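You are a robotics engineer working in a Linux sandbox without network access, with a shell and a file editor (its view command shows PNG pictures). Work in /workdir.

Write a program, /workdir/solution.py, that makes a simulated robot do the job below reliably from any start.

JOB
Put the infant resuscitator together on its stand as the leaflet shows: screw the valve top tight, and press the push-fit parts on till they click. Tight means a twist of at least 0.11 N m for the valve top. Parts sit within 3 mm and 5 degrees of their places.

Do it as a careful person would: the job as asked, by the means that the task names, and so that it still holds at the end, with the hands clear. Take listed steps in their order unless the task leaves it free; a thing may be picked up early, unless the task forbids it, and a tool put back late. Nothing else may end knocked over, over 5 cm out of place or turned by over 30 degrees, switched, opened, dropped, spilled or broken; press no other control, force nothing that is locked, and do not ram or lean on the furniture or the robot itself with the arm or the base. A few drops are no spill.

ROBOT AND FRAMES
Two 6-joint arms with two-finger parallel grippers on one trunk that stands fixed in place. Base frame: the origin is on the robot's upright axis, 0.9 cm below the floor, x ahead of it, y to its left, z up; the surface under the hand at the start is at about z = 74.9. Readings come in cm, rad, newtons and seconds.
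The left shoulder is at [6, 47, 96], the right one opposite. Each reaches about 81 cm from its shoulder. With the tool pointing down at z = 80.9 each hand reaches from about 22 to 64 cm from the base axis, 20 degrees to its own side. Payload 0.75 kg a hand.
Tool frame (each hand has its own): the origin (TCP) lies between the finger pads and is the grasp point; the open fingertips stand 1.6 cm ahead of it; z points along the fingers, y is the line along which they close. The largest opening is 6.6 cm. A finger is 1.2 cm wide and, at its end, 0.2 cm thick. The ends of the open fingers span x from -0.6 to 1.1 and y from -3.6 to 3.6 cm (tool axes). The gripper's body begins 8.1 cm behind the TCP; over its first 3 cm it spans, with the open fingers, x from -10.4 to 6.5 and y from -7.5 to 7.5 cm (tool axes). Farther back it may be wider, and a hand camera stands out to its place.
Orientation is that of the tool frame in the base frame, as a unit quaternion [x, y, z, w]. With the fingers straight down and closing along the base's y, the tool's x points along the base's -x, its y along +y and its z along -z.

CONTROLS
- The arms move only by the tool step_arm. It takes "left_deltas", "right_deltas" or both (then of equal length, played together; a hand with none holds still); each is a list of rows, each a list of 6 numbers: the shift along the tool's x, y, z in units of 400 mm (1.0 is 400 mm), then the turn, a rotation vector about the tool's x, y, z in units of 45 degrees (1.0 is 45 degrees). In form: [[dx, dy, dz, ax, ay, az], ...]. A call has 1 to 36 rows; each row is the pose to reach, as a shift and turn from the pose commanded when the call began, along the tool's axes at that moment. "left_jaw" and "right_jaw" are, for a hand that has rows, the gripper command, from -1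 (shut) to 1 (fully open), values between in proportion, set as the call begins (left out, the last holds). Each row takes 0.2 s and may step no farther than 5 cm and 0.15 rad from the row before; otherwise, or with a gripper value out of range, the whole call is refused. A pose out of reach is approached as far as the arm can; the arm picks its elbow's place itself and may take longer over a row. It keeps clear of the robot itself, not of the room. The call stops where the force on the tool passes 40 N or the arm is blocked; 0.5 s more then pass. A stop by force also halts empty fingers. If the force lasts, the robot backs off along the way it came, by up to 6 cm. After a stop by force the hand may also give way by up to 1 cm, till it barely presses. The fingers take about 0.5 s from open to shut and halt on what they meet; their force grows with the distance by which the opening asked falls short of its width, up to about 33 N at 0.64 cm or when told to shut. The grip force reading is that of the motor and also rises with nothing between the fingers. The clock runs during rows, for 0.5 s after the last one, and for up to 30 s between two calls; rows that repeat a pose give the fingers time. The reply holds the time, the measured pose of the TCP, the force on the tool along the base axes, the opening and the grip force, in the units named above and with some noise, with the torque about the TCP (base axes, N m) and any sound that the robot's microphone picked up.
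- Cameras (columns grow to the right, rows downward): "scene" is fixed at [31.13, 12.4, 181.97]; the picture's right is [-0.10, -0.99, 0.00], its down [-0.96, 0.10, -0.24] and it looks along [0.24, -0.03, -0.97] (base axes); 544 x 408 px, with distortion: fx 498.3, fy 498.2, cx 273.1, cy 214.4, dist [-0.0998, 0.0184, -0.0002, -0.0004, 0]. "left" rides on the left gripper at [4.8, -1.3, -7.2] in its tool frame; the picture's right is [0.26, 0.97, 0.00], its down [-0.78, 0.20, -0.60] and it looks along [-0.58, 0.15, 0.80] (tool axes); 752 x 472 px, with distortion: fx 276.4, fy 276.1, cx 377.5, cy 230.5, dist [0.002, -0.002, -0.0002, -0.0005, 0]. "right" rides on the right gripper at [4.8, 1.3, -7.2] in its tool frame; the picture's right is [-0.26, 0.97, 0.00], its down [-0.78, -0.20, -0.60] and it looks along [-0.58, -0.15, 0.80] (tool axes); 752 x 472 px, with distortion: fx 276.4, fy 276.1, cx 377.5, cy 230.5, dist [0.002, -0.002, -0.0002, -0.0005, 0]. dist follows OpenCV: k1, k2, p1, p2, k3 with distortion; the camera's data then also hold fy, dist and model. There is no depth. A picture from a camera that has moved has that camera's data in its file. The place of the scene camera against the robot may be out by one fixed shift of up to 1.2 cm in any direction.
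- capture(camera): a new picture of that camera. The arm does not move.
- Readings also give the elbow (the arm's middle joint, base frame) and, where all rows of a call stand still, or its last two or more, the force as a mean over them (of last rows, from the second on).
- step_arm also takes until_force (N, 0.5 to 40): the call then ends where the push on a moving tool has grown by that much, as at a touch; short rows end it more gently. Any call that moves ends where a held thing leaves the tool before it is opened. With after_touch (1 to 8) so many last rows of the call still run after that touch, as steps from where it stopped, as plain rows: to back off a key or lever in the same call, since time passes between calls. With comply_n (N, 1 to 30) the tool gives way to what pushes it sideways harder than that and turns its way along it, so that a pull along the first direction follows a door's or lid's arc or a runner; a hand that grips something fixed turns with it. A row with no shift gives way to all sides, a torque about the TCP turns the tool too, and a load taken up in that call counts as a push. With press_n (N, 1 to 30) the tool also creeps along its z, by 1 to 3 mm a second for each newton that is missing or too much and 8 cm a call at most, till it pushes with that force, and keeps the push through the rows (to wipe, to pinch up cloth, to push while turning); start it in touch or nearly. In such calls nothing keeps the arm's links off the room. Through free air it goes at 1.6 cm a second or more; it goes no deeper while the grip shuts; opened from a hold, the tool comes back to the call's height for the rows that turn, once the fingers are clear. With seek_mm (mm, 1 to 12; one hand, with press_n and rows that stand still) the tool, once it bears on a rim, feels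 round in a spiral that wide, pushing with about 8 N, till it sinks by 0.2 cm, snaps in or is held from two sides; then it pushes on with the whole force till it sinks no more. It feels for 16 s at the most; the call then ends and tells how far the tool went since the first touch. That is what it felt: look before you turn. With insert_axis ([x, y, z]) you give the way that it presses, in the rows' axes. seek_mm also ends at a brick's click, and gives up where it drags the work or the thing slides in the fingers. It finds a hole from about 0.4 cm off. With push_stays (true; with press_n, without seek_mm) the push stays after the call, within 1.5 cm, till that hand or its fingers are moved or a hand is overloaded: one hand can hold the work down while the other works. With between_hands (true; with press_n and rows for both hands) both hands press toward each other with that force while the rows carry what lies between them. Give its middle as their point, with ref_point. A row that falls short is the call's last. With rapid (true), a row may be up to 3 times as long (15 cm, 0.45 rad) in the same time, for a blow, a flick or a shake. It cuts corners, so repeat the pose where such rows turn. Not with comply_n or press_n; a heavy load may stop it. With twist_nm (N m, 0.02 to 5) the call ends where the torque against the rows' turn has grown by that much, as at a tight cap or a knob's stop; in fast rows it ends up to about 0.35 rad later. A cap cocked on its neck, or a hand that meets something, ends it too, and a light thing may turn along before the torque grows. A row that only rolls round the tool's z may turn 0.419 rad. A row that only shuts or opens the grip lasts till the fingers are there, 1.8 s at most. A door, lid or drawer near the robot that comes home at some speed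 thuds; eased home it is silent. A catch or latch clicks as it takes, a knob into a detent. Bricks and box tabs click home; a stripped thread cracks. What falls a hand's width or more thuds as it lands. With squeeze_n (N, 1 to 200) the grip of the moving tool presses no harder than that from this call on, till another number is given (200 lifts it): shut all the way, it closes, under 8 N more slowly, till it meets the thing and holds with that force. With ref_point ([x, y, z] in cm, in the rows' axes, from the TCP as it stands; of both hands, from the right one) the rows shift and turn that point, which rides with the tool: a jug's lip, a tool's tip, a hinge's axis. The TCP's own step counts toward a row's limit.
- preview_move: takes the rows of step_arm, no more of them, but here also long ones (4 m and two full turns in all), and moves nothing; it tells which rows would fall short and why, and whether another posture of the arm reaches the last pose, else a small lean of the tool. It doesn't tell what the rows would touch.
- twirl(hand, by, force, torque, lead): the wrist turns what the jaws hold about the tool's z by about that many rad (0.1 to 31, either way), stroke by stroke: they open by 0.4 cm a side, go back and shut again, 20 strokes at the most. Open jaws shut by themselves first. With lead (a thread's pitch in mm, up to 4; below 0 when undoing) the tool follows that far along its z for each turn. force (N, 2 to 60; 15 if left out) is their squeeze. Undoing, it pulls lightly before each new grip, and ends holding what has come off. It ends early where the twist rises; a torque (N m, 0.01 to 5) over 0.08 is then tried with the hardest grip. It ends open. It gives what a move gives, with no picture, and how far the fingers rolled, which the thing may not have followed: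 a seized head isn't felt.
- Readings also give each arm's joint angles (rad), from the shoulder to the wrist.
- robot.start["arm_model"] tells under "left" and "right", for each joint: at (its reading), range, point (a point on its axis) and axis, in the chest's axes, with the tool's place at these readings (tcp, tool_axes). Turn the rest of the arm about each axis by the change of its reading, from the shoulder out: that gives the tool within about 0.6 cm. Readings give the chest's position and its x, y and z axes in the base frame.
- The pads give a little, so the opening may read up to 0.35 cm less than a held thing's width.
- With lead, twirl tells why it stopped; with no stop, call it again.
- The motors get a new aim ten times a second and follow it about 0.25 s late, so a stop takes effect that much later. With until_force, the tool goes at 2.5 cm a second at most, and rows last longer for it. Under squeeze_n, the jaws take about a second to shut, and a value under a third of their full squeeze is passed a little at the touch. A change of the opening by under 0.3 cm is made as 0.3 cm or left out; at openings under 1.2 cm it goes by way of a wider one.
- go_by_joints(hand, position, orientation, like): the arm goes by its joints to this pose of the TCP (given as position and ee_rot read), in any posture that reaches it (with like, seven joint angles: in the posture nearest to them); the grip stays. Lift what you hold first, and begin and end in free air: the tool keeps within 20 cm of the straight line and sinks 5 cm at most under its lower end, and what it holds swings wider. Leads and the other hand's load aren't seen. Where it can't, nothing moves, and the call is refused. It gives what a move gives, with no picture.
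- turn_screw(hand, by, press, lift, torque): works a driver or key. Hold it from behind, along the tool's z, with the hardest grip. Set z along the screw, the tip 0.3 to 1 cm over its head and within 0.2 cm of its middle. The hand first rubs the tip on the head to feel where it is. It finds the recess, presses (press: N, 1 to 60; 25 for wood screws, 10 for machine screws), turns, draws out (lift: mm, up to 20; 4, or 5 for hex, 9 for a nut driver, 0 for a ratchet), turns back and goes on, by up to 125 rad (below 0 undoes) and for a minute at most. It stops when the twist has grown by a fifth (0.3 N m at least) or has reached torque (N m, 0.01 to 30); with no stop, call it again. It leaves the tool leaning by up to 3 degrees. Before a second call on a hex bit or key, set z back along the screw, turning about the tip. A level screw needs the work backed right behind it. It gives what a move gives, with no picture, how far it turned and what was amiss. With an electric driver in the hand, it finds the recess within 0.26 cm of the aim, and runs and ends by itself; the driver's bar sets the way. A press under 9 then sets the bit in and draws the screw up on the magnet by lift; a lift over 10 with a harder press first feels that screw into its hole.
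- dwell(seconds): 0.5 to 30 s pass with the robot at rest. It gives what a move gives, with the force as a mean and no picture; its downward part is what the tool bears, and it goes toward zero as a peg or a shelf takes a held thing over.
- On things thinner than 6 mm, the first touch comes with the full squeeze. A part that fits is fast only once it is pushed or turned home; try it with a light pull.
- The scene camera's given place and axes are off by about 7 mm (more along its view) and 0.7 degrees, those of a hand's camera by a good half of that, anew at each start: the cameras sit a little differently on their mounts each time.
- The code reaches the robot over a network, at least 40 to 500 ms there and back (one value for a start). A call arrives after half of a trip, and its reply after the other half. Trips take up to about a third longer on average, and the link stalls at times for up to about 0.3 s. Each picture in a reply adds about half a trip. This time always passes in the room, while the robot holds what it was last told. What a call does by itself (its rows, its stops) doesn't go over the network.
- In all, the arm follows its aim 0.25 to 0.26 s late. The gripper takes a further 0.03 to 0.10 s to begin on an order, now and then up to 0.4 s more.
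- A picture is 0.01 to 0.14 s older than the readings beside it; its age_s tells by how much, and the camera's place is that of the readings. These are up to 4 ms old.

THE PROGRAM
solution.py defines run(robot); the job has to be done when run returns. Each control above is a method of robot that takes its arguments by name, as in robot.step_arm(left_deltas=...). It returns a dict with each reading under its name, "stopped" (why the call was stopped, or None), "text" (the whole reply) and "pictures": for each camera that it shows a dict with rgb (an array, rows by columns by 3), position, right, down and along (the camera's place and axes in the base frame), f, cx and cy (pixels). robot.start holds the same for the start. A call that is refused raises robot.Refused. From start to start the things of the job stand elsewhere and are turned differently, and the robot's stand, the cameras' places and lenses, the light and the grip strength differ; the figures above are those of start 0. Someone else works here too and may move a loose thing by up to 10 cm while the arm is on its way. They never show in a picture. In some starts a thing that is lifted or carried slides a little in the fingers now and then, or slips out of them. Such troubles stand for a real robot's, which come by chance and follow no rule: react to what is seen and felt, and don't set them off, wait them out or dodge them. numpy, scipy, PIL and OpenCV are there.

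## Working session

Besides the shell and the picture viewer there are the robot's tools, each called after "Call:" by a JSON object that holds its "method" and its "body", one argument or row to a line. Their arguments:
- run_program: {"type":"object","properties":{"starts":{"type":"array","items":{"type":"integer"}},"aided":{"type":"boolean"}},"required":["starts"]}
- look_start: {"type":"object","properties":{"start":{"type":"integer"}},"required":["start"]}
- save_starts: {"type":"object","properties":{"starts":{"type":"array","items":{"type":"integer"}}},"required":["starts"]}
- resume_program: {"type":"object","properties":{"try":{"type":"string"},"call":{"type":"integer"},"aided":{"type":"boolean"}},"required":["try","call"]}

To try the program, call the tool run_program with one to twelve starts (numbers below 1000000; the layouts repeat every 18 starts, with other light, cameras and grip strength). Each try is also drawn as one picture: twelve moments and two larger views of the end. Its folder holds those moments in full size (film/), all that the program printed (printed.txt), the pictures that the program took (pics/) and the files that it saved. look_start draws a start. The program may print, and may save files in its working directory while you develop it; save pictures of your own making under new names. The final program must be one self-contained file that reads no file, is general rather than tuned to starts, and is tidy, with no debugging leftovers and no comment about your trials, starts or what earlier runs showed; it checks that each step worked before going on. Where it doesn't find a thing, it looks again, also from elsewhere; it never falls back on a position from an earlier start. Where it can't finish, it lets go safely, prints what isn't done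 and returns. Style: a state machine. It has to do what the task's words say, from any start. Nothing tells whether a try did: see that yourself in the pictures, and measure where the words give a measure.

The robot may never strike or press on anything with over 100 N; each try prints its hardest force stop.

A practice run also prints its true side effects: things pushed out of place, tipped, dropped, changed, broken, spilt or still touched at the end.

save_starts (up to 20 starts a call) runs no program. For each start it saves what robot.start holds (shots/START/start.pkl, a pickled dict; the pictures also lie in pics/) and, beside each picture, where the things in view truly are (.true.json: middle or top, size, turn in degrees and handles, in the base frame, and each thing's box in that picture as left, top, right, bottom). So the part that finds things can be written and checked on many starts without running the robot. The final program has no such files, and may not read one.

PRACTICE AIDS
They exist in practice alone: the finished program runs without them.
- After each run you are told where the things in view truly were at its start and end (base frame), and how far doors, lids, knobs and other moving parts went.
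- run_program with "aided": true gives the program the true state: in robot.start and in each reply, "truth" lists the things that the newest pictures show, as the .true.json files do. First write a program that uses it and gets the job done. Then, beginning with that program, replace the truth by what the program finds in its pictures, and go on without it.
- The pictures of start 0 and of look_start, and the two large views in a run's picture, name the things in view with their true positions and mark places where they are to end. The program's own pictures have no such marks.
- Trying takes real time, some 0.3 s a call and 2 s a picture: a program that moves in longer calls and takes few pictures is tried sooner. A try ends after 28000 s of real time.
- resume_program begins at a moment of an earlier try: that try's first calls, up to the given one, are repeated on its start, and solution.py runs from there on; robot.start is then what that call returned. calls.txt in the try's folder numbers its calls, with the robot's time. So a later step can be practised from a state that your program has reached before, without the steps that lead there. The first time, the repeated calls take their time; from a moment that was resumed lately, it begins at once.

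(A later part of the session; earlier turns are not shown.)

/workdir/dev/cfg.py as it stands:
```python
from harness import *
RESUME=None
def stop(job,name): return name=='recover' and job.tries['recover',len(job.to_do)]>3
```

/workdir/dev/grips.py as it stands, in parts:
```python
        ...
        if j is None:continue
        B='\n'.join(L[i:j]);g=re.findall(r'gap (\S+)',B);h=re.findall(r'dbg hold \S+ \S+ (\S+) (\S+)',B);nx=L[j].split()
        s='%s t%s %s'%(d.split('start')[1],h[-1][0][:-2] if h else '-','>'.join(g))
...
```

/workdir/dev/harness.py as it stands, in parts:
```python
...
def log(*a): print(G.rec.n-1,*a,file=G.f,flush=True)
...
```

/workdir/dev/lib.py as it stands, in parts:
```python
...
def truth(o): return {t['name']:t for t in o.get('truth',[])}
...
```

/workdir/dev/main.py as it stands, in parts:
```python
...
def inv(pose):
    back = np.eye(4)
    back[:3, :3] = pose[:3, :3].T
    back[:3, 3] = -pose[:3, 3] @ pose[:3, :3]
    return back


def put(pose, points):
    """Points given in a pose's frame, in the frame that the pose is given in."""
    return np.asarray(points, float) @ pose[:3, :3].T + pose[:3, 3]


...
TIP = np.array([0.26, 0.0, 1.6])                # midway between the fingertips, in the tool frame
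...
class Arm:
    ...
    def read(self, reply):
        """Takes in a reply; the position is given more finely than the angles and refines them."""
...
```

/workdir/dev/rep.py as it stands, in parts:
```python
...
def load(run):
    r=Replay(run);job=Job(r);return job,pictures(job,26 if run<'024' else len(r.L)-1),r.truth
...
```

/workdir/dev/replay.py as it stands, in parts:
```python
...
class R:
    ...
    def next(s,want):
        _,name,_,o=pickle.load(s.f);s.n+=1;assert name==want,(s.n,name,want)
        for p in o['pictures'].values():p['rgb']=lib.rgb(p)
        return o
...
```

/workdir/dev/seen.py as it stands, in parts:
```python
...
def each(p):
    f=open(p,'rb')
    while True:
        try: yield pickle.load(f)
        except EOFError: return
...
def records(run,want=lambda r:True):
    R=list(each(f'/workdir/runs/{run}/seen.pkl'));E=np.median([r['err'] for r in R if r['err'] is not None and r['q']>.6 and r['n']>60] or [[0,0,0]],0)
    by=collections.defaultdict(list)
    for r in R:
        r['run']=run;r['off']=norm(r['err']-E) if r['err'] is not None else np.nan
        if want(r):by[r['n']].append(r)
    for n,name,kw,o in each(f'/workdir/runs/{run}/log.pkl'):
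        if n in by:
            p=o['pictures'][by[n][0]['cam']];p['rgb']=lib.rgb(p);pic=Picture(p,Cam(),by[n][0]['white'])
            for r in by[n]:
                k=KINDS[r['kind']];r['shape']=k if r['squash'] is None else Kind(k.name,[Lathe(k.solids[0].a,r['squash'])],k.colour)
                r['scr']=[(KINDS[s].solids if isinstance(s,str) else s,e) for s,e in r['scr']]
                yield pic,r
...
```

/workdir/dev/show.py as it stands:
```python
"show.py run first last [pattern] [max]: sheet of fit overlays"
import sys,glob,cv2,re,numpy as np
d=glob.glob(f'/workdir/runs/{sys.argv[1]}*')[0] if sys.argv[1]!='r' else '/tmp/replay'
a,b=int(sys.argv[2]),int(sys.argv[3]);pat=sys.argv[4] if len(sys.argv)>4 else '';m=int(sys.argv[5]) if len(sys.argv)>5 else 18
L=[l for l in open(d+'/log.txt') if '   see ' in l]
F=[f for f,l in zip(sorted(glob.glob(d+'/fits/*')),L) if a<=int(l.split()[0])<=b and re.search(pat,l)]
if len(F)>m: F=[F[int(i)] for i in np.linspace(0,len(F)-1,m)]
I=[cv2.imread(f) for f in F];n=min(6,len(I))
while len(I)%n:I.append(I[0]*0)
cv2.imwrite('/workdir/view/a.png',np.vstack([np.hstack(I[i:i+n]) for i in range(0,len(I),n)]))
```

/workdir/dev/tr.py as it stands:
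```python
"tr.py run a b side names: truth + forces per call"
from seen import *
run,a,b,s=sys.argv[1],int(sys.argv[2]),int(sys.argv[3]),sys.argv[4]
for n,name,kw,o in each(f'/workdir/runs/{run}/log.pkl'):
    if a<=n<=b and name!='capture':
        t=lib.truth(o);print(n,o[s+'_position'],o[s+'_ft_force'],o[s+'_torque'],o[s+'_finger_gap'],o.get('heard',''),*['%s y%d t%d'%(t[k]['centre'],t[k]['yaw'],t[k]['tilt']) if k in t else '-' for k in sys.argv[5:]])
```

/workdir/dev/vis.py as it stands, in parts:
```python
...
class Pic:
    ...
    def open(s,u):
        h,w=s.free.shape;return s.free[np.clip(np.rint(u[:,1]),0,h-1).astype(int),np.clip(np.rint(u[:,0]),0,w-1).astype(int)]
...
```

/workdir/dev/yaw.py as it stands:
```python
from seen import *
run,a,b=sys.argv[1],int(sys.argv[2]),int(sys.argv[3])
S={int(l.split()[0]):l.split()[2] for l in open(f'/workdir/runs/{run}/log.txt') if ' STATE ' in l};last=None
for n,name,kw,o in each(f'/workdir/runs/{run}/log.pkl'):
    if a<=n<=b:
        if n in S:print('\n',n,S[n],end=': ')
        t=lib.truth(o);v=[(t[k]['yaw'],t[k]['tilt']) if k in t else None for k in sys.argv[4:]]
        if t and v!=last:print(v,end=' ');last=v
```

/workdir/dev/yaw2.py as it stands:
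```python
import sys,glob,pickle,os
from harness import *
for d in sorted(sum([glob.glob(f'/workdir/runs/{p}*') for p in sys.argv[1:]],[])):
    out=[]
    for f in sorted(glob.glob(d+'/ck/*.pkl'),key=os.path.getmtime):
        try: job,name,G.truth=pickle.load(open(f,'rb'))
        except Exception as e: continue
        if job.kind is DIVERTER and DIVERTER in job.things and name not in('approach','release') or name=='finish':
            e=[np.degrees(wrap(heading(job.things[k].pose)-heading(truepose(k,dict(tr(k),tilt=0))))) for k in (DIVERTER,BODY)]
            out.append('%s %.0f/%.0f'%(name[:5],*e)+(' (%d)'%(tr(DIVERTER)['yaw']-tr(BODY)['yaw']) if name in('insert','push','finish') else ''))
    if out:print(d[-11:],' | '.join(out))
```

```bash
cd /workdir; for r in 62 69; do ./lg 030_start$r 'STATE|PRINT|!!|see.*ring|CHECK|dbg seen' 175 | awk '/STATE insert membrane/{p=1} p{print; n++} /STATE recover/&&p{exit}' | tail -14; done; grep -h 'CHECK membrane' -B8 runs/030*/log.txt | grep 'see.*ring' | cut -c1-60 | paste - - | head -20
```

```text
641    see left membrane ring q 0.00 sh 0.65 d 20 moved [0. 0. 0.] err [ 0.   -0.08 -3.01] tilt 0.8/21
642    see right membrane ring q 0.00 sh 0.78 d 17 moved [0. 0. 0.] err [ 0.02 -0.11 -3.03] tilt 0.6/21
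644    see right membrane ring q 0.00 sh 0.66 d 16 moved [0. 0. 0.] err [ 0.02 -0.11 -3.03] tilt 0.6/21
645    see right membrane ring q 0.76 sh 1.00 d 15 moved [-0.02 -0.09 -0.71] err [-0.   -0.15  0.26] tilt 18.1/21
645    dbg CHECK membrane ring True False [-0.04  0.24  3.32] 17.69 -0.08 membrane ring [39.3, 5.5, 99.5] yaw 124 tilt 21
645 STATE press_home membrane ring t 1268 cpu 161
648    see right membrane ring q 0.85 sh 0.95 d 15 moved [ 0.12  0.15 -0.22] err [ 0.12 -0.    0.04] tilt 20.1/21
650    see right membrane ring q 0.80 sh 0.97 d 12 moved [ 0.01  0.03 -0.03] err [0.13 0.03 0.01] tilt 20.2/21
656 STATE check membrane ring t 1296 cpu 162
658    see right membrane ring q 0.06 sh 0.97 d 15 moved [0. 0. 0.] err [0.2  0.11 2.91] tilt 20.3/0
660    see right membrane ring q 0.05 sh 0.86 d 16 moved [0. 0. 0.] err [0.2  0.11 2.91] tilt 20.3/0
661    dbg CHECK membrane ring False False [-0.02  0.03  3.07] 19.78 -0.08 membrane ring [39.2, 5.4, 96.6] yaw 119 tilt 0
661 PRINT check: the membrane ring did not stay on
661 STATE recover membrane ring t 1301 cpu 163
762    see right membrane ring q 0.77 sh 0.93 d 14 moved [-0.08 -0.1   0.07] err [ 0.19 -0.07 -0.17] tilt 10.9/11
764    see right membrane ring q 0.77 sh 0.91 d 11 moved [-0.01 -0.01  0.03] err [ 0.19 -0.08 -0.15] tilt 10.9/11
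774 STATE check membrane ring t 1410 cpu 129
776    see right membrane ring q 0.75 sh 0.93 d 15 moved [-0.06  0.11 -0.06] err [ 0.15 -0.1  -0.02] tilt 10.5/8
776    dbg CHECK membrane ring True False [-0.02 -0.12  2.53] 10.05 0.01 membrane ring [38.8, -4.0, 98.4] yaw -51 tilt 8
776 STATE press_home membrane ring t 1410 cpu 129
778    see right membrane ring q 0.72 sh 0.93 d 14 moved [ 0.02  0.02 -0.02] err [ 0.18 -0.08 -0.04] tilt 10.0/8
780    see right membrane ring q 0.73 sh 0.92 d 11 moved [ 0.01  0.02 -0.01] err [ 0.19 -0.07 -0.05] tilt 9.6/8
785 STATE check membrane ring t 1425 cpu 130
787    see right membrane ring q 0.13 sh 0.93 d 15 moved [0. 0. 0.] err [ 0.16 -0.11  2.44] tilt 9.8/0
789    see right membrane ring q 0.17 sh 0.82 d 17 moved [0. 0. 0.] err [ 0.16 -0.11  2.44] tilt 9.8/0
790    dbg CHECK membrane ring False False [-0.02 -0.12  2.5 ] 9.37 0.01 membrane ring [38.8, -4.0, 95.9] yaw -51 tilt 0
790 PRINT check: the membrane ring did not stay on
790 STATE recover membrane ring t 1430 cpu 132
574    see left membrane ring q 0.84 sh 0.82 d 20 moved [0.0	575    see right membrane ring q 0.86 sh 0.79 d 17 moved [-0
602    see left membrane ring q 0.77 sh 0.79 d 19 moved [0.0	603    see right membrane ring q 0.77 sh 0.78 d 18 moved [-0
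623    see left membrane ring q 0.81 sh 0.77 d 20 moved [0.0	624    see right membrane ring q 0.81 sh 0.79 d 18 moved [0.
573    see left membrane ring q 0.81 sh 0.63 d 17 moved [ 0.	574    see right membrane ring q 0.83 sh 0.72 d 18 moved [0.
705    see left membrane ring q 0.85 sh 0.82 d 20 moved [ 0.	706    see right membrane ring q 0.72 sh 0.78 d 17 moved [0.
641    see left membrane ring q 0.00 sh 0.65 d 20 moved [0. 	642    see right membrane ring q 0.00 sh 0.78 d 17 moved [0.
644    see right membrane ring q 0.00 sh 0.66 d 16 moved [0.	645    see right membrane ring q 0.76 sh 1.00 d 15 moved [-0
658    see right membrane ring q 0.06 sh 0.97 d 15 moved [0.	660    see right membrane ring q 0.05 sh 0.86 d 16 moved [0.
594    see left membrane ring q 0.79 sh 0.83 d 23 moved [ 0.	595    see right membrane ring q 0.85 sh 0.48 d 18 moved [ 0
626    see left membrane ring q 0.81 sh 0.78 d 20 moved [ 0.	627    see right membrane ring q 0.84 sh 0.79 d 17 moved [-0
558    see left membrane ring q 0.83 sh 0.82 d 20 moved [-0.	559    see right membrane ring q 0.83 sh 0.74 d 16 moved [-0
755    see left membrane ring q 0.00 sh 0.51 d 19 moved [0. 	756    see right membrane ring q 0.24 sh 0.77 d 16 moved [0.
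758    see right membrane ring q 0.00 sh 0.78 d 16 moved [0.	759    see right membrane ring q 0.79 sh 0.94 d 15 moved [0.
776    see right membrane ring q 0.75 sh 0.93 d 15 moved [-0	787    see right membrane ring q 0.13 sh 0.93 d 15 moved [0.
789    see right membrane ring q 0.17 sh 0.82 d 17 moved [0.	700    see left membrane ring q 0.81 sh 0.82 d 20 moved [-0.
701    see right membrane ring q 0.76 sh 0.78 d 16 moved [-0	
```

```bash
cd /workdir; ./lg 030_start70 'STATE|PRINT|!!|jaw|dbg hold|found membr|see right membrane.* d 1[0-9] ' 175 | awk '/STATE approach membrane/{p=1} p{print; n++}' | cut -c1-150 | head -70; cd dev; python show.py 030_start70 540 720 'membrane.* d (9|1.) ' 12
```

```text
587 STATE approach membrane ring t 1138 cpu 100
592    see right membrane ring q 0.86 sh 1.00 d 19 moved [ 0.04 -0.02 -0.  ] err [-0.24 -0.15 -0.1 ] tilt 0.0/0
592 STATE pick membrane ring t 1160 cpu 101
592    dbg hold right 1.24 20.0 0.0 [-0.02  0.61  1.76  0.49  0.8  -1.84]
594    see right membrane ring q 0.78 sh 1.00 d 14 moved [-0.05  0.02  0.01] err [-0.29 -0.13 -0.1 ] tilt 0.1/0
596    see right membrane ring q 0.73 sh 0.94 d 12 moved [-0.01 -0.    0.  ] err [-0.3  -0.13 -0.1 ] tilt 0.1/0
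601   !! ['stopped in row 1 (right hand): the force on the tool passed its limit at 40 N (the readings are from after the stop); the commanded pose is
603    jaw right (0, 6) gap 0.24 force 7.6
604    jaw right (0, 200.0) gap 0.21 force 33.1
606   !! MOVED exhaust diverter [53.0, -27.5, 75.4] [52.4, -28.2, 76.7] 15
606   !! MOVED pressure limiter [58.1, -29.1, 75.7] [53.4, -24.0, 75.9] 78
606   !! MOVED valve parts tray [50.2, -33.9, 74.5] [49.8, -34.6, 77.3] 15
606    see right membrane ring q 0.26 sh 0.85 d 10 moved [0. 0. 0.] err [-0.39 -0.05  0.17] tilt 0.8/20
607    see right membrane ring q 0.64 sh 0.83 d 10 moved [ 0.06 -0.08 -0.2 ] err [-0.34 -0.13 -0.04] tilt 20.4/20
607 STATE carry membrane ring t 1187 cpu 102
608   !! ['stopped in row 21 (right hand): the held thing left the tool; the commanded pose is now the measured one']
609 PRINT carry: the right arm was stopped: stopped in row 21 (right hand): the held thing left the tool; the commanded pose is now the measured one
609 STATE recover membrane ring t 1194 cpu 102
612   !! MOVED exhaust diverter [52.4, -28.2, 76.7] [51.5, -19.9, 75.4] 0
612   !! MOVED pressure limiter [53.4, -24.0, 75.9] [62.2, 31.9, 74.9] 90
612   !! MOVED valve parts tray [49.8, -34.6, 77.3] [49.5, -27.8, 74.5] 0
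612    see right membrane ring q 0.00 sh 0.81 d 10 moved [0. 0. 0.] err [-1.91  7.7  17.43] tilt 19.1/180
613   !! MOVED pressure limiter [62.2, 31.9, 74.9] [62.4, 33.4, 74.9] 90
613    see right membrane ring q 0.00 sh 1.00 d 10 moved [0. 0. 0.] err [-1.91  7.7  17.43] tilt 19.1/180
614    see right membrane ring q 0.00 sh 0.83 d 10 moved [0. 0. 0.] err [-1.91  7.7  17.43] tilt 19.1/180
620 STATE approach membrane ring t 1222 cpu 103
620 STATE search membrane ring t 1222 cpu 103
643    found membrane ring [ 49.37 -28.28  74.98] tilt 0 true [49.4, -28.3, 75.1] 180
643 STATE approach membrane ring t 1267 cpu 130
645    see right membrane ring q 0.41 sh 1.00 d 18 moved [0. 0. 0.] err [ 0.18 -0.18 -0.07] tilt 0.0/180
645    found membrane ring [ 49.22 -28.28  74.98] tilt 180 true [49.4, -28.3, 75.1] 180
645    see right membrane ring q 0.80 sh 1.00 d 17 moved [-0.   -0.01 -0.  ] err [-0.18  0.01 -0.14] tilt 180.0/180
645 STATE pick membrane ring t 1299 cpu 131
645    dbg hold right 23.79 -145.0 0.0 [ 0.66  0.68  1.76 -0.88  0.83  2.1 ]
648    see right membrane ring q 0.75 sh 1.00 d 12 moved [-0.06 -0.04  0.01] err [-0.24 -0.03 -0.13] tilt 180.0/180
650    see right membrane ring q 0.68 sh 0.97 d 10 moved [-0.01  0.   -0.  ] err [-0.25 -0.03 -0.13] tilt 180.0/180
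658    jaw right (0, 6) gap 1.01 force 13.3
659    jaw right (0, 200.0) gap 0.94 force 31.6
660    jaw right (1.8,) gap 1.75 force 0.0
660 PRINT pick: the fingers have no good hold on the membrane ring
660 STATE recover membrane ring t 1330 cpu 132
663    jaw right (3.25,) gap 3.25 force 0.0
671 STATE approach membrane ring t 1367 cpu 132
673    see right membrane ring q 0.84 sh 1.00 d 17 moved [ 0.04  0.29 -0.  ] err [-0.22 -0.04 -0.13] tilt 180.0/180
673 STATE pick membrane ring t 1374 cpu 133
673    dbg hold right 23.25 -145.0 0.0 [ 0.17  0.83  1.45  0.69  1.1  -2.14]
675    see right membrane ring q 0.75 sh 1.00 d 12 moved [-0.04 -0.03 -0.  ] err [-0.26 -0.07 -0.13] tilt 180.0/180
677    see right membrane ring q 0.69 sh 0.95 d 10 moved [-0.02 -0.   -0.  ] err [-0.28 -0.07 -0.13] tilt 180.0/180
683    jaw right (0, 6) gap 1.08 force 5.0
684    jaw right (0, 200.0) gap 1.01 force 30.0
685    jaw right (1.8,) gap 1.78 force 0.2
685 PRINT pick: the fingers have no good hold on the membrane ring
685 STATE recover membrane ring t 1400 cpu 134
688    jaw right (3.2800000000000002,) gap 3.29 force 0.0
696 STATE approach membrane ring t 1435 cpu 135
698 STATE pick membrane ring t 1440 cpu 135
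698    dbg hold right 22.97 -150.0 0.0 [ 0.19  0.73  1.6   0.7   0.88 -1.95]
701    see right membrane ring q 0.71 sh 1.00 d 12 moved [-0.09 -0.04  0.  ] err [-0.22 -0.   -0.13] tilt 180.0/180
703    see right membrane ring q 0.68 sh 0.92 d 10 moved [-0.02 -0.   -0.  ] err [-0.24 -0.01 -0.13] tilt 180.0/180
708    jaw right (0, 6) gap 0.98 force 6.3
709    jaw right (0, 200.0) gap 0.91 force 33.0
710    jaw right (1.8,) gap 1.82 force 0.0
710 PRINT pick: the fingers have no good hold on the membrane ring
710 STATE recover membrane ring t 1467 cpu 136
```

View /workdir/view/a.png

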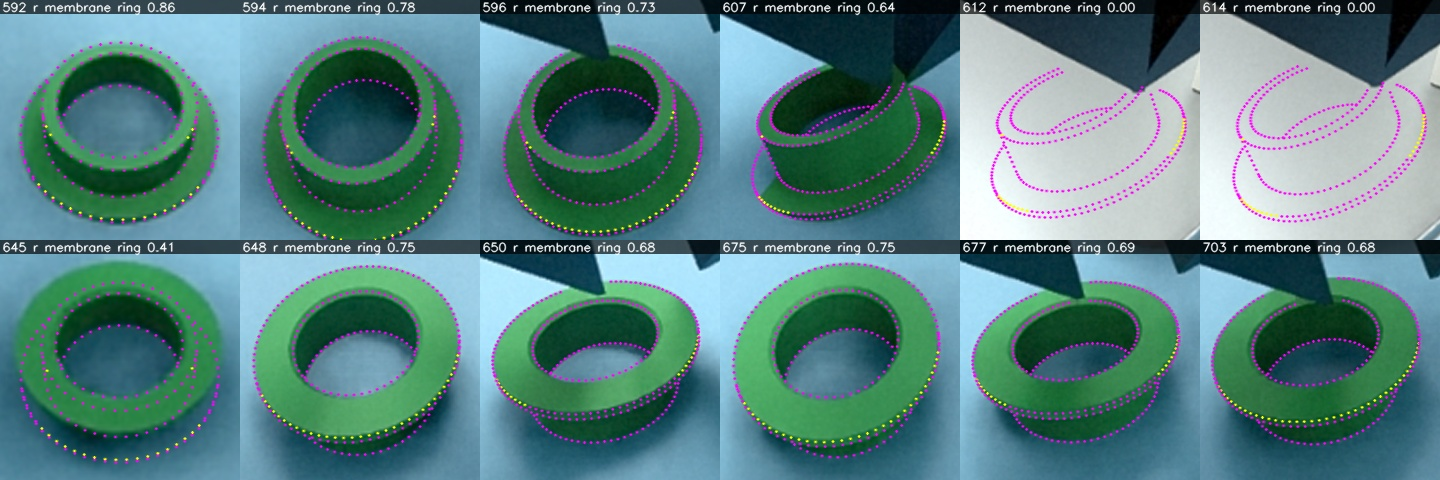

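```bash
cd /workdir; ./lg 030_start70 '^(59[5-9]|60[0-5]) ' 170; cd dev; python tr.py 030_start70 596 609 right 'membrane ring' 'valve parts tray'| sed 's/, /,/g'; cd ..; grep -H 'MOVED.*tray' runs/0[23]*/log.txt | cut -c1-140; ./lg 030_start56 'STATE|PRINT|!!|jaw|dbg hold' 150 | awk '/STATE approach membrane/{p=1} p{print; n++}' | head -24
```

```text
595    line right miss [-0.02 -0.07 -0.13] q [-0.02  0.57  1.76  0.47  0.84 -1.8 ] dq [ 0.   4.3 -3.5 -6.   2.7  6.6] lean 20
596    see right membrane ring q 0.73 sh 0.94 d 12 moved [-0.01 -0.    0.  ] err [-0.3  -0.13 -0.1 ] tilt 0.1/0
597    line right miss [-0.09  0.   -0.09] q [-0.02  0.61  1.76  0.49  0.8  -1.83] dq [-0.2  2.2 -0.3 -0.9  2.8  5. ] lean 20
601   !! ['stopped in row 1 (right hand): the force on the tool passed its limit at 40 N (the readings are from after the stop); the commanded pose is now the measured on
603    jaw right (0, 6) gap 0.24 force 7.6
604    jaw right (0, 200.0) gap 0.21 force 33.1
605    line right miss [-0.21 -0.02 -0.46] q [-0.01  0.51  1.75  0.44  0.92 -1.77] dq [ 1.9 11.2 -2.9 -8.5  4.4 -0.1] lean 20
597 [49.64,-40.92,76.7] [-0.2,0.0,4.0] [-0.01,0.21,0.09] 1.78  [48.7,-40.7,75.1] y-8 t0 [50.2,-33.9,74.5] y-84 t0
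598 [49.82,-40.86,76.73] [3.9,-0.5,1.0] [-0.05,0.2,0.15] 1.78  [48.7,-40.7,75.1] y-8 t0 [50.2,-33.9,74.5] y-84 t0
599 [49.79,-40.99,76.66] [2.6,-0.1,0.2] [0.02,-0.16,-0.12] 1.78  [48.7,-40.7,75.1] y-8 t0 [50.2,-33.9,74.5] y-84 t0
600 [49.68,-40.88,76.66] [2.4,-1.0,0.3] [0.07,-0.04,-0.07] 1.78  [48.7,-40.7,75.1] y-8 t0 [50.2,-33.9,74.5] y-84 t0
601 [49.62,-40.66,76.9] [-3.2,0.0,2.5] [0.08,-0.04,-0.09] 0.38  [48.6,-40.6,75.1] y-18 t5 [50.1,-34.0,74.5] y-84 t0
602 [49.57,-40.64,76.91] [-6.7,-0.2,1.4] [0.01,-0.21,-0.18] 0.35  [48.6,-40.6,75.1] y-18 t6 [50.1,-34.0,74.5] y-84 t0
603 [49.57,-40.64,76.92] [-2.4,0.9,0.2] [-0.13,-0.17,0.07] 0.24  [48.6,-40.6,75.1] y-17 t6 [50.2,-34.0,74.5] y-84 t0
604 [49.55,-40.63,76.92] [-6.8,0.5,0.1] [0.12,-0.32,-0.05] 0.21  [48.6,-40.6,75.1] y-17 t6 [50.2,-34.0,74.5] y-84 t0
605 [49.39,-40.71,81.43] [0.3,0.5,-11.8] [-0.06,-0.32,-0.16] 0.21  [48.4,-40.8,79.4] y-14 t20 [49.8,-34.6,77.3] y-82 t15
608 [48.53,-20.66,94.94] [-4.7,-2.2,-2.9] [0.21,-0.22,-0.09] 0.0  [49.4,-28.3,75.1] y108 t180 [49.5,-27.8,74.5] y-94 t0
609 [48.43,-20.7,94.9] [-8.1,-3.8,-3.8] [0.2,-0.25,-0.07] 0.0  [49.4,-28.3,75.1] y108 t180 [49.5,-27.8,74.5] y-94 t0
runs/030_start56/log.txt:570   !! MOVED valve parts tray [41.3, -42.4, 75.7] [41.3, -42.4, 78.1] 13
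runs/030_start56/log.txt:574   !! MOVED valve parts tray [41.3, -42.4, 78.1] [43.7, -29.6, 75.7] 0
runs/030_start70/log.txt:606   !! MOVED valve parts tray [50.2, -33.9, 74.5] [49.8, -34.6, 77.3] 15
runs/030_start70/log.txt:612   !! MOVED valve parts tray [49.8, -34.6, 77.3] [49.5, -27.8, 74.5] 0
554 STATE approach membrane ring t 1128 cpu 126
559 STATE pick membrane ring t 1153 cpu 127
559    dbg hold right 1.3 20.0 0.0 [-0.43  0.55  1.89  0.5   0.8  -2.01]
567    jaw right (0, 6) gap 0.34 force 7.4
568    jaw right (0, 200.0) gap 0.3 force 33.3
570   !! MOVED exhaust diverter [44.5, -43.4, 76.6] [44.5, -43.3, 79.1] 13
570   !! MOVED pressure limiter [39.3, -50.9, 76.8] [42.4, -45.1, 79.8] 83
570   !! MOVED valve parts tray [41.3, -42.4, 75.7] [41.3, -42.4, 78.1] 13
570 STATE carry membrane ring t 1179 cpu 128
573 STATE align membrane ring t 1199 cpu 128
574   !! MOVED exhaust diverter [44.5, -43.3, 79.1] [46.5, -19.4, 76.6] 0
574   !! MOVED pressure limiter [42.4, -45.1, 79.8] [51.3, 5.7, 76.0] 90
574   !! MOVED valve parts tray [41.3, -42.4, 78.1] [43.7, -29.6, 75.7] 0
580 STATE insert membrane ring t 1204 cpu 130
598 STATE release membrane ring t 1228 cpu 131
600    jaw right (1.8,) gap 1.78 force 0.0
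601 STATE check membrane ring t 1236 cpu 131
603 STATE approach exhaust diverter t 1236 cpu 132
606 STATE approach exhaust diverter t 1252 cpu 143
608 STATE approach exhaust diverter t 1266 cpu 151
610 STATE search exhaust diverter t 1278 cpu 159
634 STATE approach exhaust diverter t 1337 cpu 193
636 STATE pick exhaust diverter t 1374 cpu 193
636    dbg hold right 1.07 20.0 0.0 [ 0.74  0.7   1.55 -0.45  0.87  1.66]
```

```bash
cd /workdir/dev; cat > ring.py <<'E'
from harness import *
from seen import each
import re
for d in sorted(glob.glob('/workdir/runs/029*')+glob.glob('/workdir/runs/030*')):
    L=open(d+'/log.txt').read().split('\n')
    I=[i for i,l in enumerate(L) if 'STATE pick membrane' in l]
    if not I:continue
    i=I[0];j=next(k for k in range(i+1,len(L)) if 'STATE' in L[k]);B='\n'.join(L[i:j])
    J=re.findall(r'(\d+) +jaw (\w+) .* gap (\S+)',B)
    if len(J)<2:continue
    h=re.findall(r'dbg hold \S+ \S+ (\S+)',B)[-1];n=int(J[0][0]);s=J[0][1];n0=n-3 if 'stopped' in B else n-1
    job,_,_=pickle.load(open(glob.glob(d+'/ck/%04d_*'%int(L[j].split()[0]))[0],'rb'));hand=job.hand
    e=np.array(re.findall(r'err \[(.*?)\]',B)[1].split(),float);out=[]
    for m,name,kw,o in each(d+'/log.pkl'):
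        if m in(n0,n+1,n+2):
            t=lib.truth(o).get('membrane ring');hand.arm.read(o);P=hand.pose
            if t: out.append('%s t%d y%d Fz %.0f'%(put(inv(P),np.array(t['centre'])+e)-TIP,t['tilt'],t['yaw'],o[s+'_ft_force'][2]))
        if m>n+2:break
    print(d[-2:],h[:-2],J[0][2],J[1][2],*out)
E
python ring.py
```

```text
45 -25 0.38 0.38 [-0.34  1.29  0.07] t0 y8 Fz 4 [-0.22  1.2   0.02] t1 y12 Fz 3 [-0.19  1.23  0.04] t1 y12 Fz -8
46 30 0.39 0.34 [0.29 1.28 0.08] t0 y-81 Fz 6 [0.35 1.14 0.02] t1 y-80 Fz 6 [ 0.34  1.18 -0.01] t1 y-80 Fz -7
47 15 0.59 0.55 [-0.15  1.26 -0.33] t0 y-173 Fz 3 [-0.2   1.22 -0.75] t16 y-173 Fz 2 [-0.06  1.24 -0.65] t17 y-174 Fz -8
48 25 0.38 0.38 [0.36 1.22 0.12] t0 y-3 Fz 3 [0.18 1.21 0.05] t1 y-5 Fz 2 [0.14 1.15 0.08] t0 y-5 Fz -8
49 20 0.39 0.34 [0.22 1.22 0.12] t0 y156 Fz 5 [0.19 1.21 0.07] t1 y157 Fz 2 [0.13 1.24 0.07] t1 y157 Fz -8
50 25 0.34 0.29 [0.34 1.25 0.2 ] t0 y21 Fz 4 [0.27 1.28 0.13] t1 y21 Fz 6 [0.27 1.18 0.15] t1 y22 Fz -6
51 20 0.35 0.32 [0.21 1.19 0.13] t0 y-23 Fz 4 [0.1  1.13 0.19] t1 y-12 Fz 5 [0.15 1.17 0.11] t1 y-12 Fz -8
52 20 0.42 0.37 [0.26 1.26 0.08] t0 y-8 Fz 5 [ 0.06  1.13 -0.08] t1 y-8 Fz 4 [ 0.15  1.22 -0.04] t1 y-7 Fz -8
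53 20 0.35 0.3 [0.3  1.28 0.18] t0 y-116 Fz 4 [0.06 1.19 0.08] t2 y-119 Fz 3 [0.14 1.14 0.09] t2 y-118 Fz -6
55 -20 0.34 0.32 [-0.27  1.26  0.15] t0 y-45 Fz 5 [-0.13  1.25  0.06] t1 y-46 Fz 4 [-0.22  1.27  0.11] t1 y-46 Fz -9
58 25 0.46 0.42 [0.3  1.24 0.03] t0 y107 Fz 3 [ 0.16  1.12 -0.14] t1 y108 Fz 5 [ 0.11  1.16 -0.1 ] t2 y108 Fz -8
60 -25 0.4 0.38 [-0.32  1.27  0.04] t0 y-24 Fz 3 [-0.17  1.17  0.02] t2 y-22 Fz 5 [-0.16  1.21  0.1 ] t4 y-21 Fz -7
54 35 0.31 0.25 [0.41 1.31 0.11] t0 y-90 Fz 1 [0.36 1.25 0.05] t2 y-88 Fz 2 [0.44 1.21 0.02] t2 y-88 Fz -8
56 20 0.34 0.3 [0.27 1.21 0.16] t0 y124 Fz 2 [0.13 1.19 0.09] t1 y121 Fz 1 [0.09 1.27 0.14] t1 y122 Fz -9
57 20 0.38 0.38 [ 0.25  1.25 -0.02] t0 y87 Fz 4 [0.19 1.14 0.  ] t0 y87 Fz 3 [0.17 1.23 0.05] t0 y87 Fz -8
59 -20 0.33 0.33 [-0.23  1.22  0.22] t0 y39 Fz -1 [-0.17  1.2   0.27] t1 y43 Fz 0 [-0.25  1.16  0.18] t1 y43 Fz -8
61 20 0.32 0.31 [0.26 1.33 0.21] t0 y-76 Fz 3 [0.24 1.15 0.14] t1 y-79 Fz 2 [0.21 1.14 0.18] t1 y-79 Fz -8
62 35 0.29 0.29 [0.4  1.22 0.14] t0 y-175 Fz 1 [0.36 1.24 0.06] t1 y-175 Fz 0 [0.37 1.25 0.07] t1 y-175 Fz -8
63 -25 0.28 0.24 [-0.31  1.22  0.22] t0 y8 Fz 1 [-0.29  1.25  0.18] t1 y7 Fz 0 [-0.27  1.22  0.09] t1 y7 Fz -8
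65 20 0.36 0.36 [ 0.23  1.3  -0.02] t0 y-172 Fz -0 [ 0.17  1.21 -0.04] t2 y-176 Fz -0 [ 0.15  1.24 -0.06] t2 y-176 Fz -7
68 25 0.29 0.26 [0.35 1.26 0.22] t0 y21 Fz 5 [0.34 1.2  0.24] t0 y21 Fz 5 [0.42 1.32 0.27] t1 y21 Fz -8
69 20 0.33 0.33 [0.28 1.21 0.18] t0 y-23 Fz 4 [0.11 1.14 0.22] t1 y-21 Fz 4 [0.14 1.23 0.21] t1 y-21 Fz -8
70 20 0.24 0.21 [0.24 1.18 0.06] t0 y-8 Fz 0 [0.45 1.14 0.26] t6 y-17 Fz 0 [0.69 1.15 0.45] t20 y-14 Fz -12
78 20 0.34 0.34 [0.21 1.24 0.16] t0 y-24 Fz 2 [0.14 1.17 0.04] t2 y-23 Fz 1 [0.19 1.2  0.04] t2 y-23 Fz -8
```

```bash
cd /workdir; ./lg 030_start56 'STATE|PRINT|!!|jaw|dbg hold|face mask' 150 | awk '/STATE approach face/{p=1} p{print; n++}' | head -30; cd dev; python yaw2.py 030_start56; python yaw.py 030_start56 540 760 'face mask' | tr -d '\n' | sed 's/ [0-9]* [a-z_]*:  / /g' | cut -c1-500;  python - <<'E'
from seen import *
import re
L=open('/workdir/runs/030_start56/log.txt').read();n=int(re.findall(r'(\d+) PRINT pick: the face',L)[0]);I=[]
for m,name,kw,o in each('/workdir/runs/030_start56/log.pkl'):
    if name=='capture' and n-5<=m<=n and 'right' in o['pictures']:I.append(lib.rgb(o['pictures']['right'])[::-1,::-1,::-1])
cv2.imwrite('/workdir/view/a.png',np.hstack(I[-2:]))
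E
```

```text
709 STATE approach face mask t 1497 cpu 202
711    see right face mask q 0.40 sh 1.00 d 21 moved [0. 0. 0.] err [ 0.45  0.29 -0.67] tilt 0.0/19
711    dbg guess face mask 0.48 [ 28.51 -42.44  76.63] 0.0
711    found face mask [ 28.51 -42.44  76.63] tilt 0 true [27.8, -42.8, 77.3] 19
711    see right face mask q 0.40 sh 1.00 d 21 moved [0. 0. 0.] err [ 0.71  0.36 -0.67] tilt 0.0/19
711 STATE pick face mask t 1506 cpu 203
711    dbg hold right 0.58 -30.0 0.0 [0.2  0.41 2.15 0.   1.11 0.01]
713    see right face mask q 0.39 sh 1.00 d 18 moved [-0.3  -0.07  0.01] err [ 0.42  0.29 -0.66] tilt 0.0/19
715    see right face mask q 0.33 sh 1.00 d 15 moved [0. 0. 0.] err [ 0.42  0.29 -0.66] tilt 0.0/19
715 PRINT pick: the face mask is no longer where it was
715 STATE recover face mask t 1514 cpu 204
718    jaw right (6.6,) gap 6.6 force 0.0
725 STATE approach face mask t 1543 cpu 204
727    see right face mask q 0.42 sh 1.00 d 21 moved [0. 0. 0.] err [ 0.42  0.29 -0.66] tilt 0.0/19
727    dbg guess face mask 0.42 [ 28.06 -42.59  76.63] 0.0
727 STATE approach face mask t 1548 cpu 206
727 STATE search face mask t 1548 cpu 206
751    dbg guess face mask 0.52 [ 28.21 -42.49  76.63] 0.0
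751    dbg guess face mask 0.52 [ 28.21 -42.49  76.64] 0.0
751    found face mask [ 28.21 -42.49  76.64] tilt 0 true [27.8, -42.8, 77.3] 19
751    see right face mask q 0.59 sh 0.57 d 42 moved [0. 0. 0.] err [ 0.41  0.31 -0.66] tilt 0.0/19
751    see right face mask q 0.60 sh 1.00 d 46 moved [-0.    0.01  0.  ] err [ 0.41  0.33 -0.66] tilt 0.0/19
751    see scene face mask q 0.52 sh 1.00 d 135 moved [0. 0. 0.] err [ 0.41  0.33 -0.66] tilt 0.0/19
751 STATE approach face mask t 1599 cpu 232
753    see right face mask q 0.36 sh 1.00 d 21 moved [0. 0. 0.] err [ 0.41  0.33 -0.66] tilt 0.0/19
753    dbg guess face mask 0.35 [ 28.11 -42.34  76.64] 0.0
753 STATE approach face mask t 1629 cpu 233
753 STATE search face mask t 1629 cpu 233
777    dbg guess face mask 0.4 [ 28.21 -42.49  76.64] 0.0
777    dbg guess face mask 0.39 [ 28.21 -42.49  76.63] 0.0
030_start56 pick 0/22 | carry 3/22 | align 83/22 | inser 3/22 (19) | push 0/21 (18) | check 3/21 | press -1/22 | check -1/22
[(71.0, 0)]  549 release:  554 approach:  559 pick: [(70.0, 19)]  573 align:  598 release:  603 approach:  608 approach:  634 approach:  647 carry:  657 insert:  683 release:  688 press_home:  709 approach:  715 recover:  727 search:  753 search: 
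```

View /workdir/view/a.png

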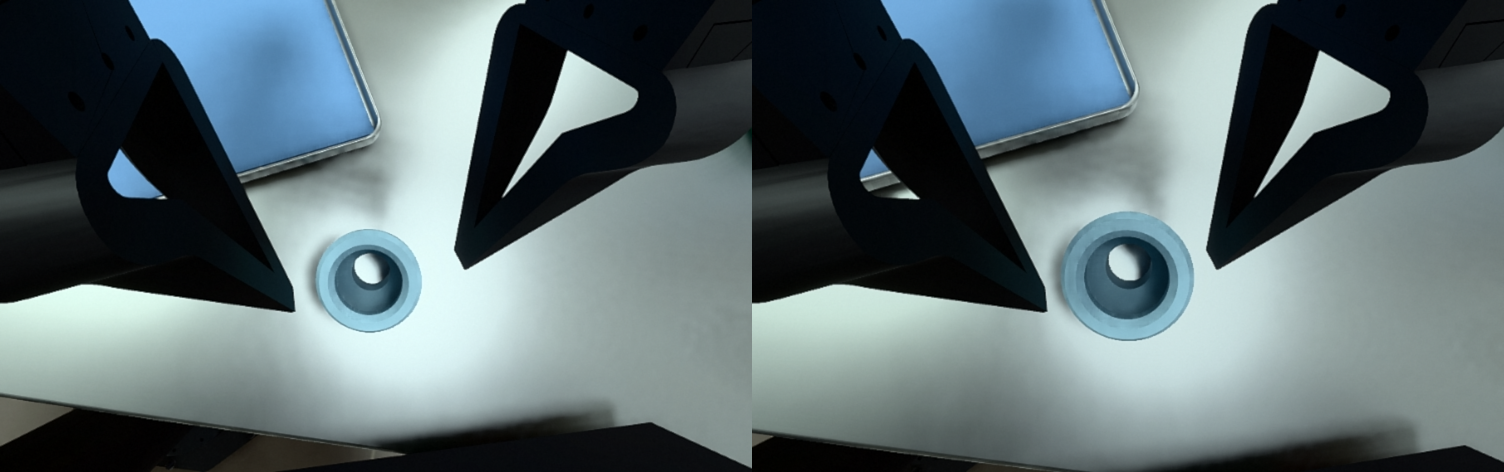

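```bash
cd /workdir; sed -n '/    def judge/,$p' src/g_search.py; cd dev; for a in "030_start56 400 720" "029_start55 400 720" "029_start45 400 720"; do python yaw.py $a 'valve body' | tr -d '\n' | sed -E 's/( [0-9]+ [a-z_]+: )+( [0-9]+ [a-z_]+: )/\2/g; s/\.0, [0-9]+\)\]//g; s/\[\(//g' | cut -c1-600; echo; done
```

```text
    def judge(self, kind, pose, views):
        """How well a thing at about this pose fits the views, in shape and colour."""
        fits = []
        for picture, screens in views:
            carried = adjoint(inv(pose) @ self.world.table.pose)
            doubt = carried @ self.world.expect(picture, self.world.table)[1] @ carried.T + np.diag([0.2] * 3 + [0.04] * 3) ** 2
            fits.append(track(picture, kind, inv(picture.pose) @ pose, doubt, screens))
        return sum(fit.quality * fit.share for fit in fits) / max(sum(fit.share for fit in fits), 0.6 * len(fits))

    def confirm(self, thing):
        for picture in sorted(self.pictures, key=lambda picture: norm(picture.pose[:3, 3] - thing.centre) / picture.f):
            self.world.measure(picture, thing, strict=True)

    def guesses(self, kind, spots, thorough):
        """Where a thing may be, tried place by place until one is plainly right."""
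        found = []
        for rank, spot in enumerate(spots):
            views = self.views(spot)
            misled = sum(np.exp(-norm(spot - place) / 8) for place in self.world.false_leads[kind])
            for face, rests in enumerate(kind.rests):
                unusual = face >= kind.faces
                if views and (not unusual or thorough and rank < 6):
                    for pose in self.scan(kind, rests, spot, views, 0.7 * kind.size + 1.2):
                        quality = self.judge(kind, pose, views) - 0.08 * unusual - 0.1 * misled
                        found.append(Guess(quality, kind, pose, put(pose, kind.centre)))
                        if quality < 0.3:
                            break
            if any(guess.quality > 0.74 for guess in found):
                break
        return found

    def find(self, kinds, needed, thorough=False):
        """Notes those of the kinds that are found, each at a place of its own; thorough means on any face."""
        kinds = [kind for kind in kinds if kind not in self.world.things]
        guesses = [guess for kind, spots in zip(kinds, self.spots(kinds)) for guess in self.guesses(kind, spots, thorough)]
        guesses.sort(key=lambda guess: -guess.quality)
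        best, gain = {}, np.zeros((len(kinds), len(guesses)))
        for guess in guesses[::-1]:
            place = next(i for i, other in enumerate(guesses) if norm((other.centre - guess.centre)[:2]) < 2.5)
            cell = kinds.index(guess.kind), place
            best[cell], gain[cell] = guess, max(guess.quality - 0.35, 0)
        found = []
        for guess in filter(None, map(best.get, zip(*linear_sum_assignment(gain, maximize=True)))):
            dbg('guess', guess.kind.name, guess.quality, guess.centre, np.degrees(lean(guess.pose)))
            if guess.quality > needed:
                found.append(self.world.note(guess.kind, guess.pose, 3.0 if guess.kind is SOCKET else 0.4))
        for thing in found:
            self.confirm(thing)

    def find_stand(self):
        """The pale plate hardly shows, so the black socket is looked for first."""
        things = self.world.things
        self.find([SOCKET], 0.65)
        if SOCKET not in things:
            raise Trouble("the stand is not to be found")
        spot = things[SOCKET].pose[:3, 3]
        self.world.forget(SOCKET)
        turns = (heading(things[STAND].pose) if STAND in things else 0) + np.linspace(-np.pi / 4, np.pi / 4, 40)
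        self.confirm(self.world.note(STAND, self.scan(STAND, spin(Z, turns), spot, self.views(spot), 0.5)[0], 0.3))

    def find_all(self, parts):
        """Finds these parts afresh, and whatever else stands on the table."""
        self.world.forget(TRAY, LEAFLET, *parts)
        self.find_trays()
        self.find_edge()
        if STAND not in self.world.things:
            self.find_stand()
        self.find_leaflet()
        self.find(parts, 0.6)
        self.find(parts, 0.42, thorough=True)
        self.find_leaflet()

    def find_again(self, parts):
        """Measures parts in a single close picture; those that are not plainly where they were are sought in it."""
        fits = [self.world.measure(self.pictures[0], self.world.note(part.kind, part.pose, 0.4), strict=True)
                for part in parts]
        lost = [part.kind for part, fit in zip(parts, fits) if fit.quality < 0.62 and fit.share > 0.8]
        self.world.forget(*lost)
        self.find(lost, 0.45, thorough=True)
-97  517 screw: -97  549 release: -97  676 push: -97  683 release: -97  688 press_home: -97 -97  715 recover: 

-93  419 insert: -93  437 release: -93 -94  467 insert: -95  498 screw: -95  525 screw: -95  554 screw: -95 -95  584 screw: -95 -95  700 insert: 

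-91  414 hold_body: -92  455 screw: -92 -92  510 screw: -92 -92  719 release: 
```

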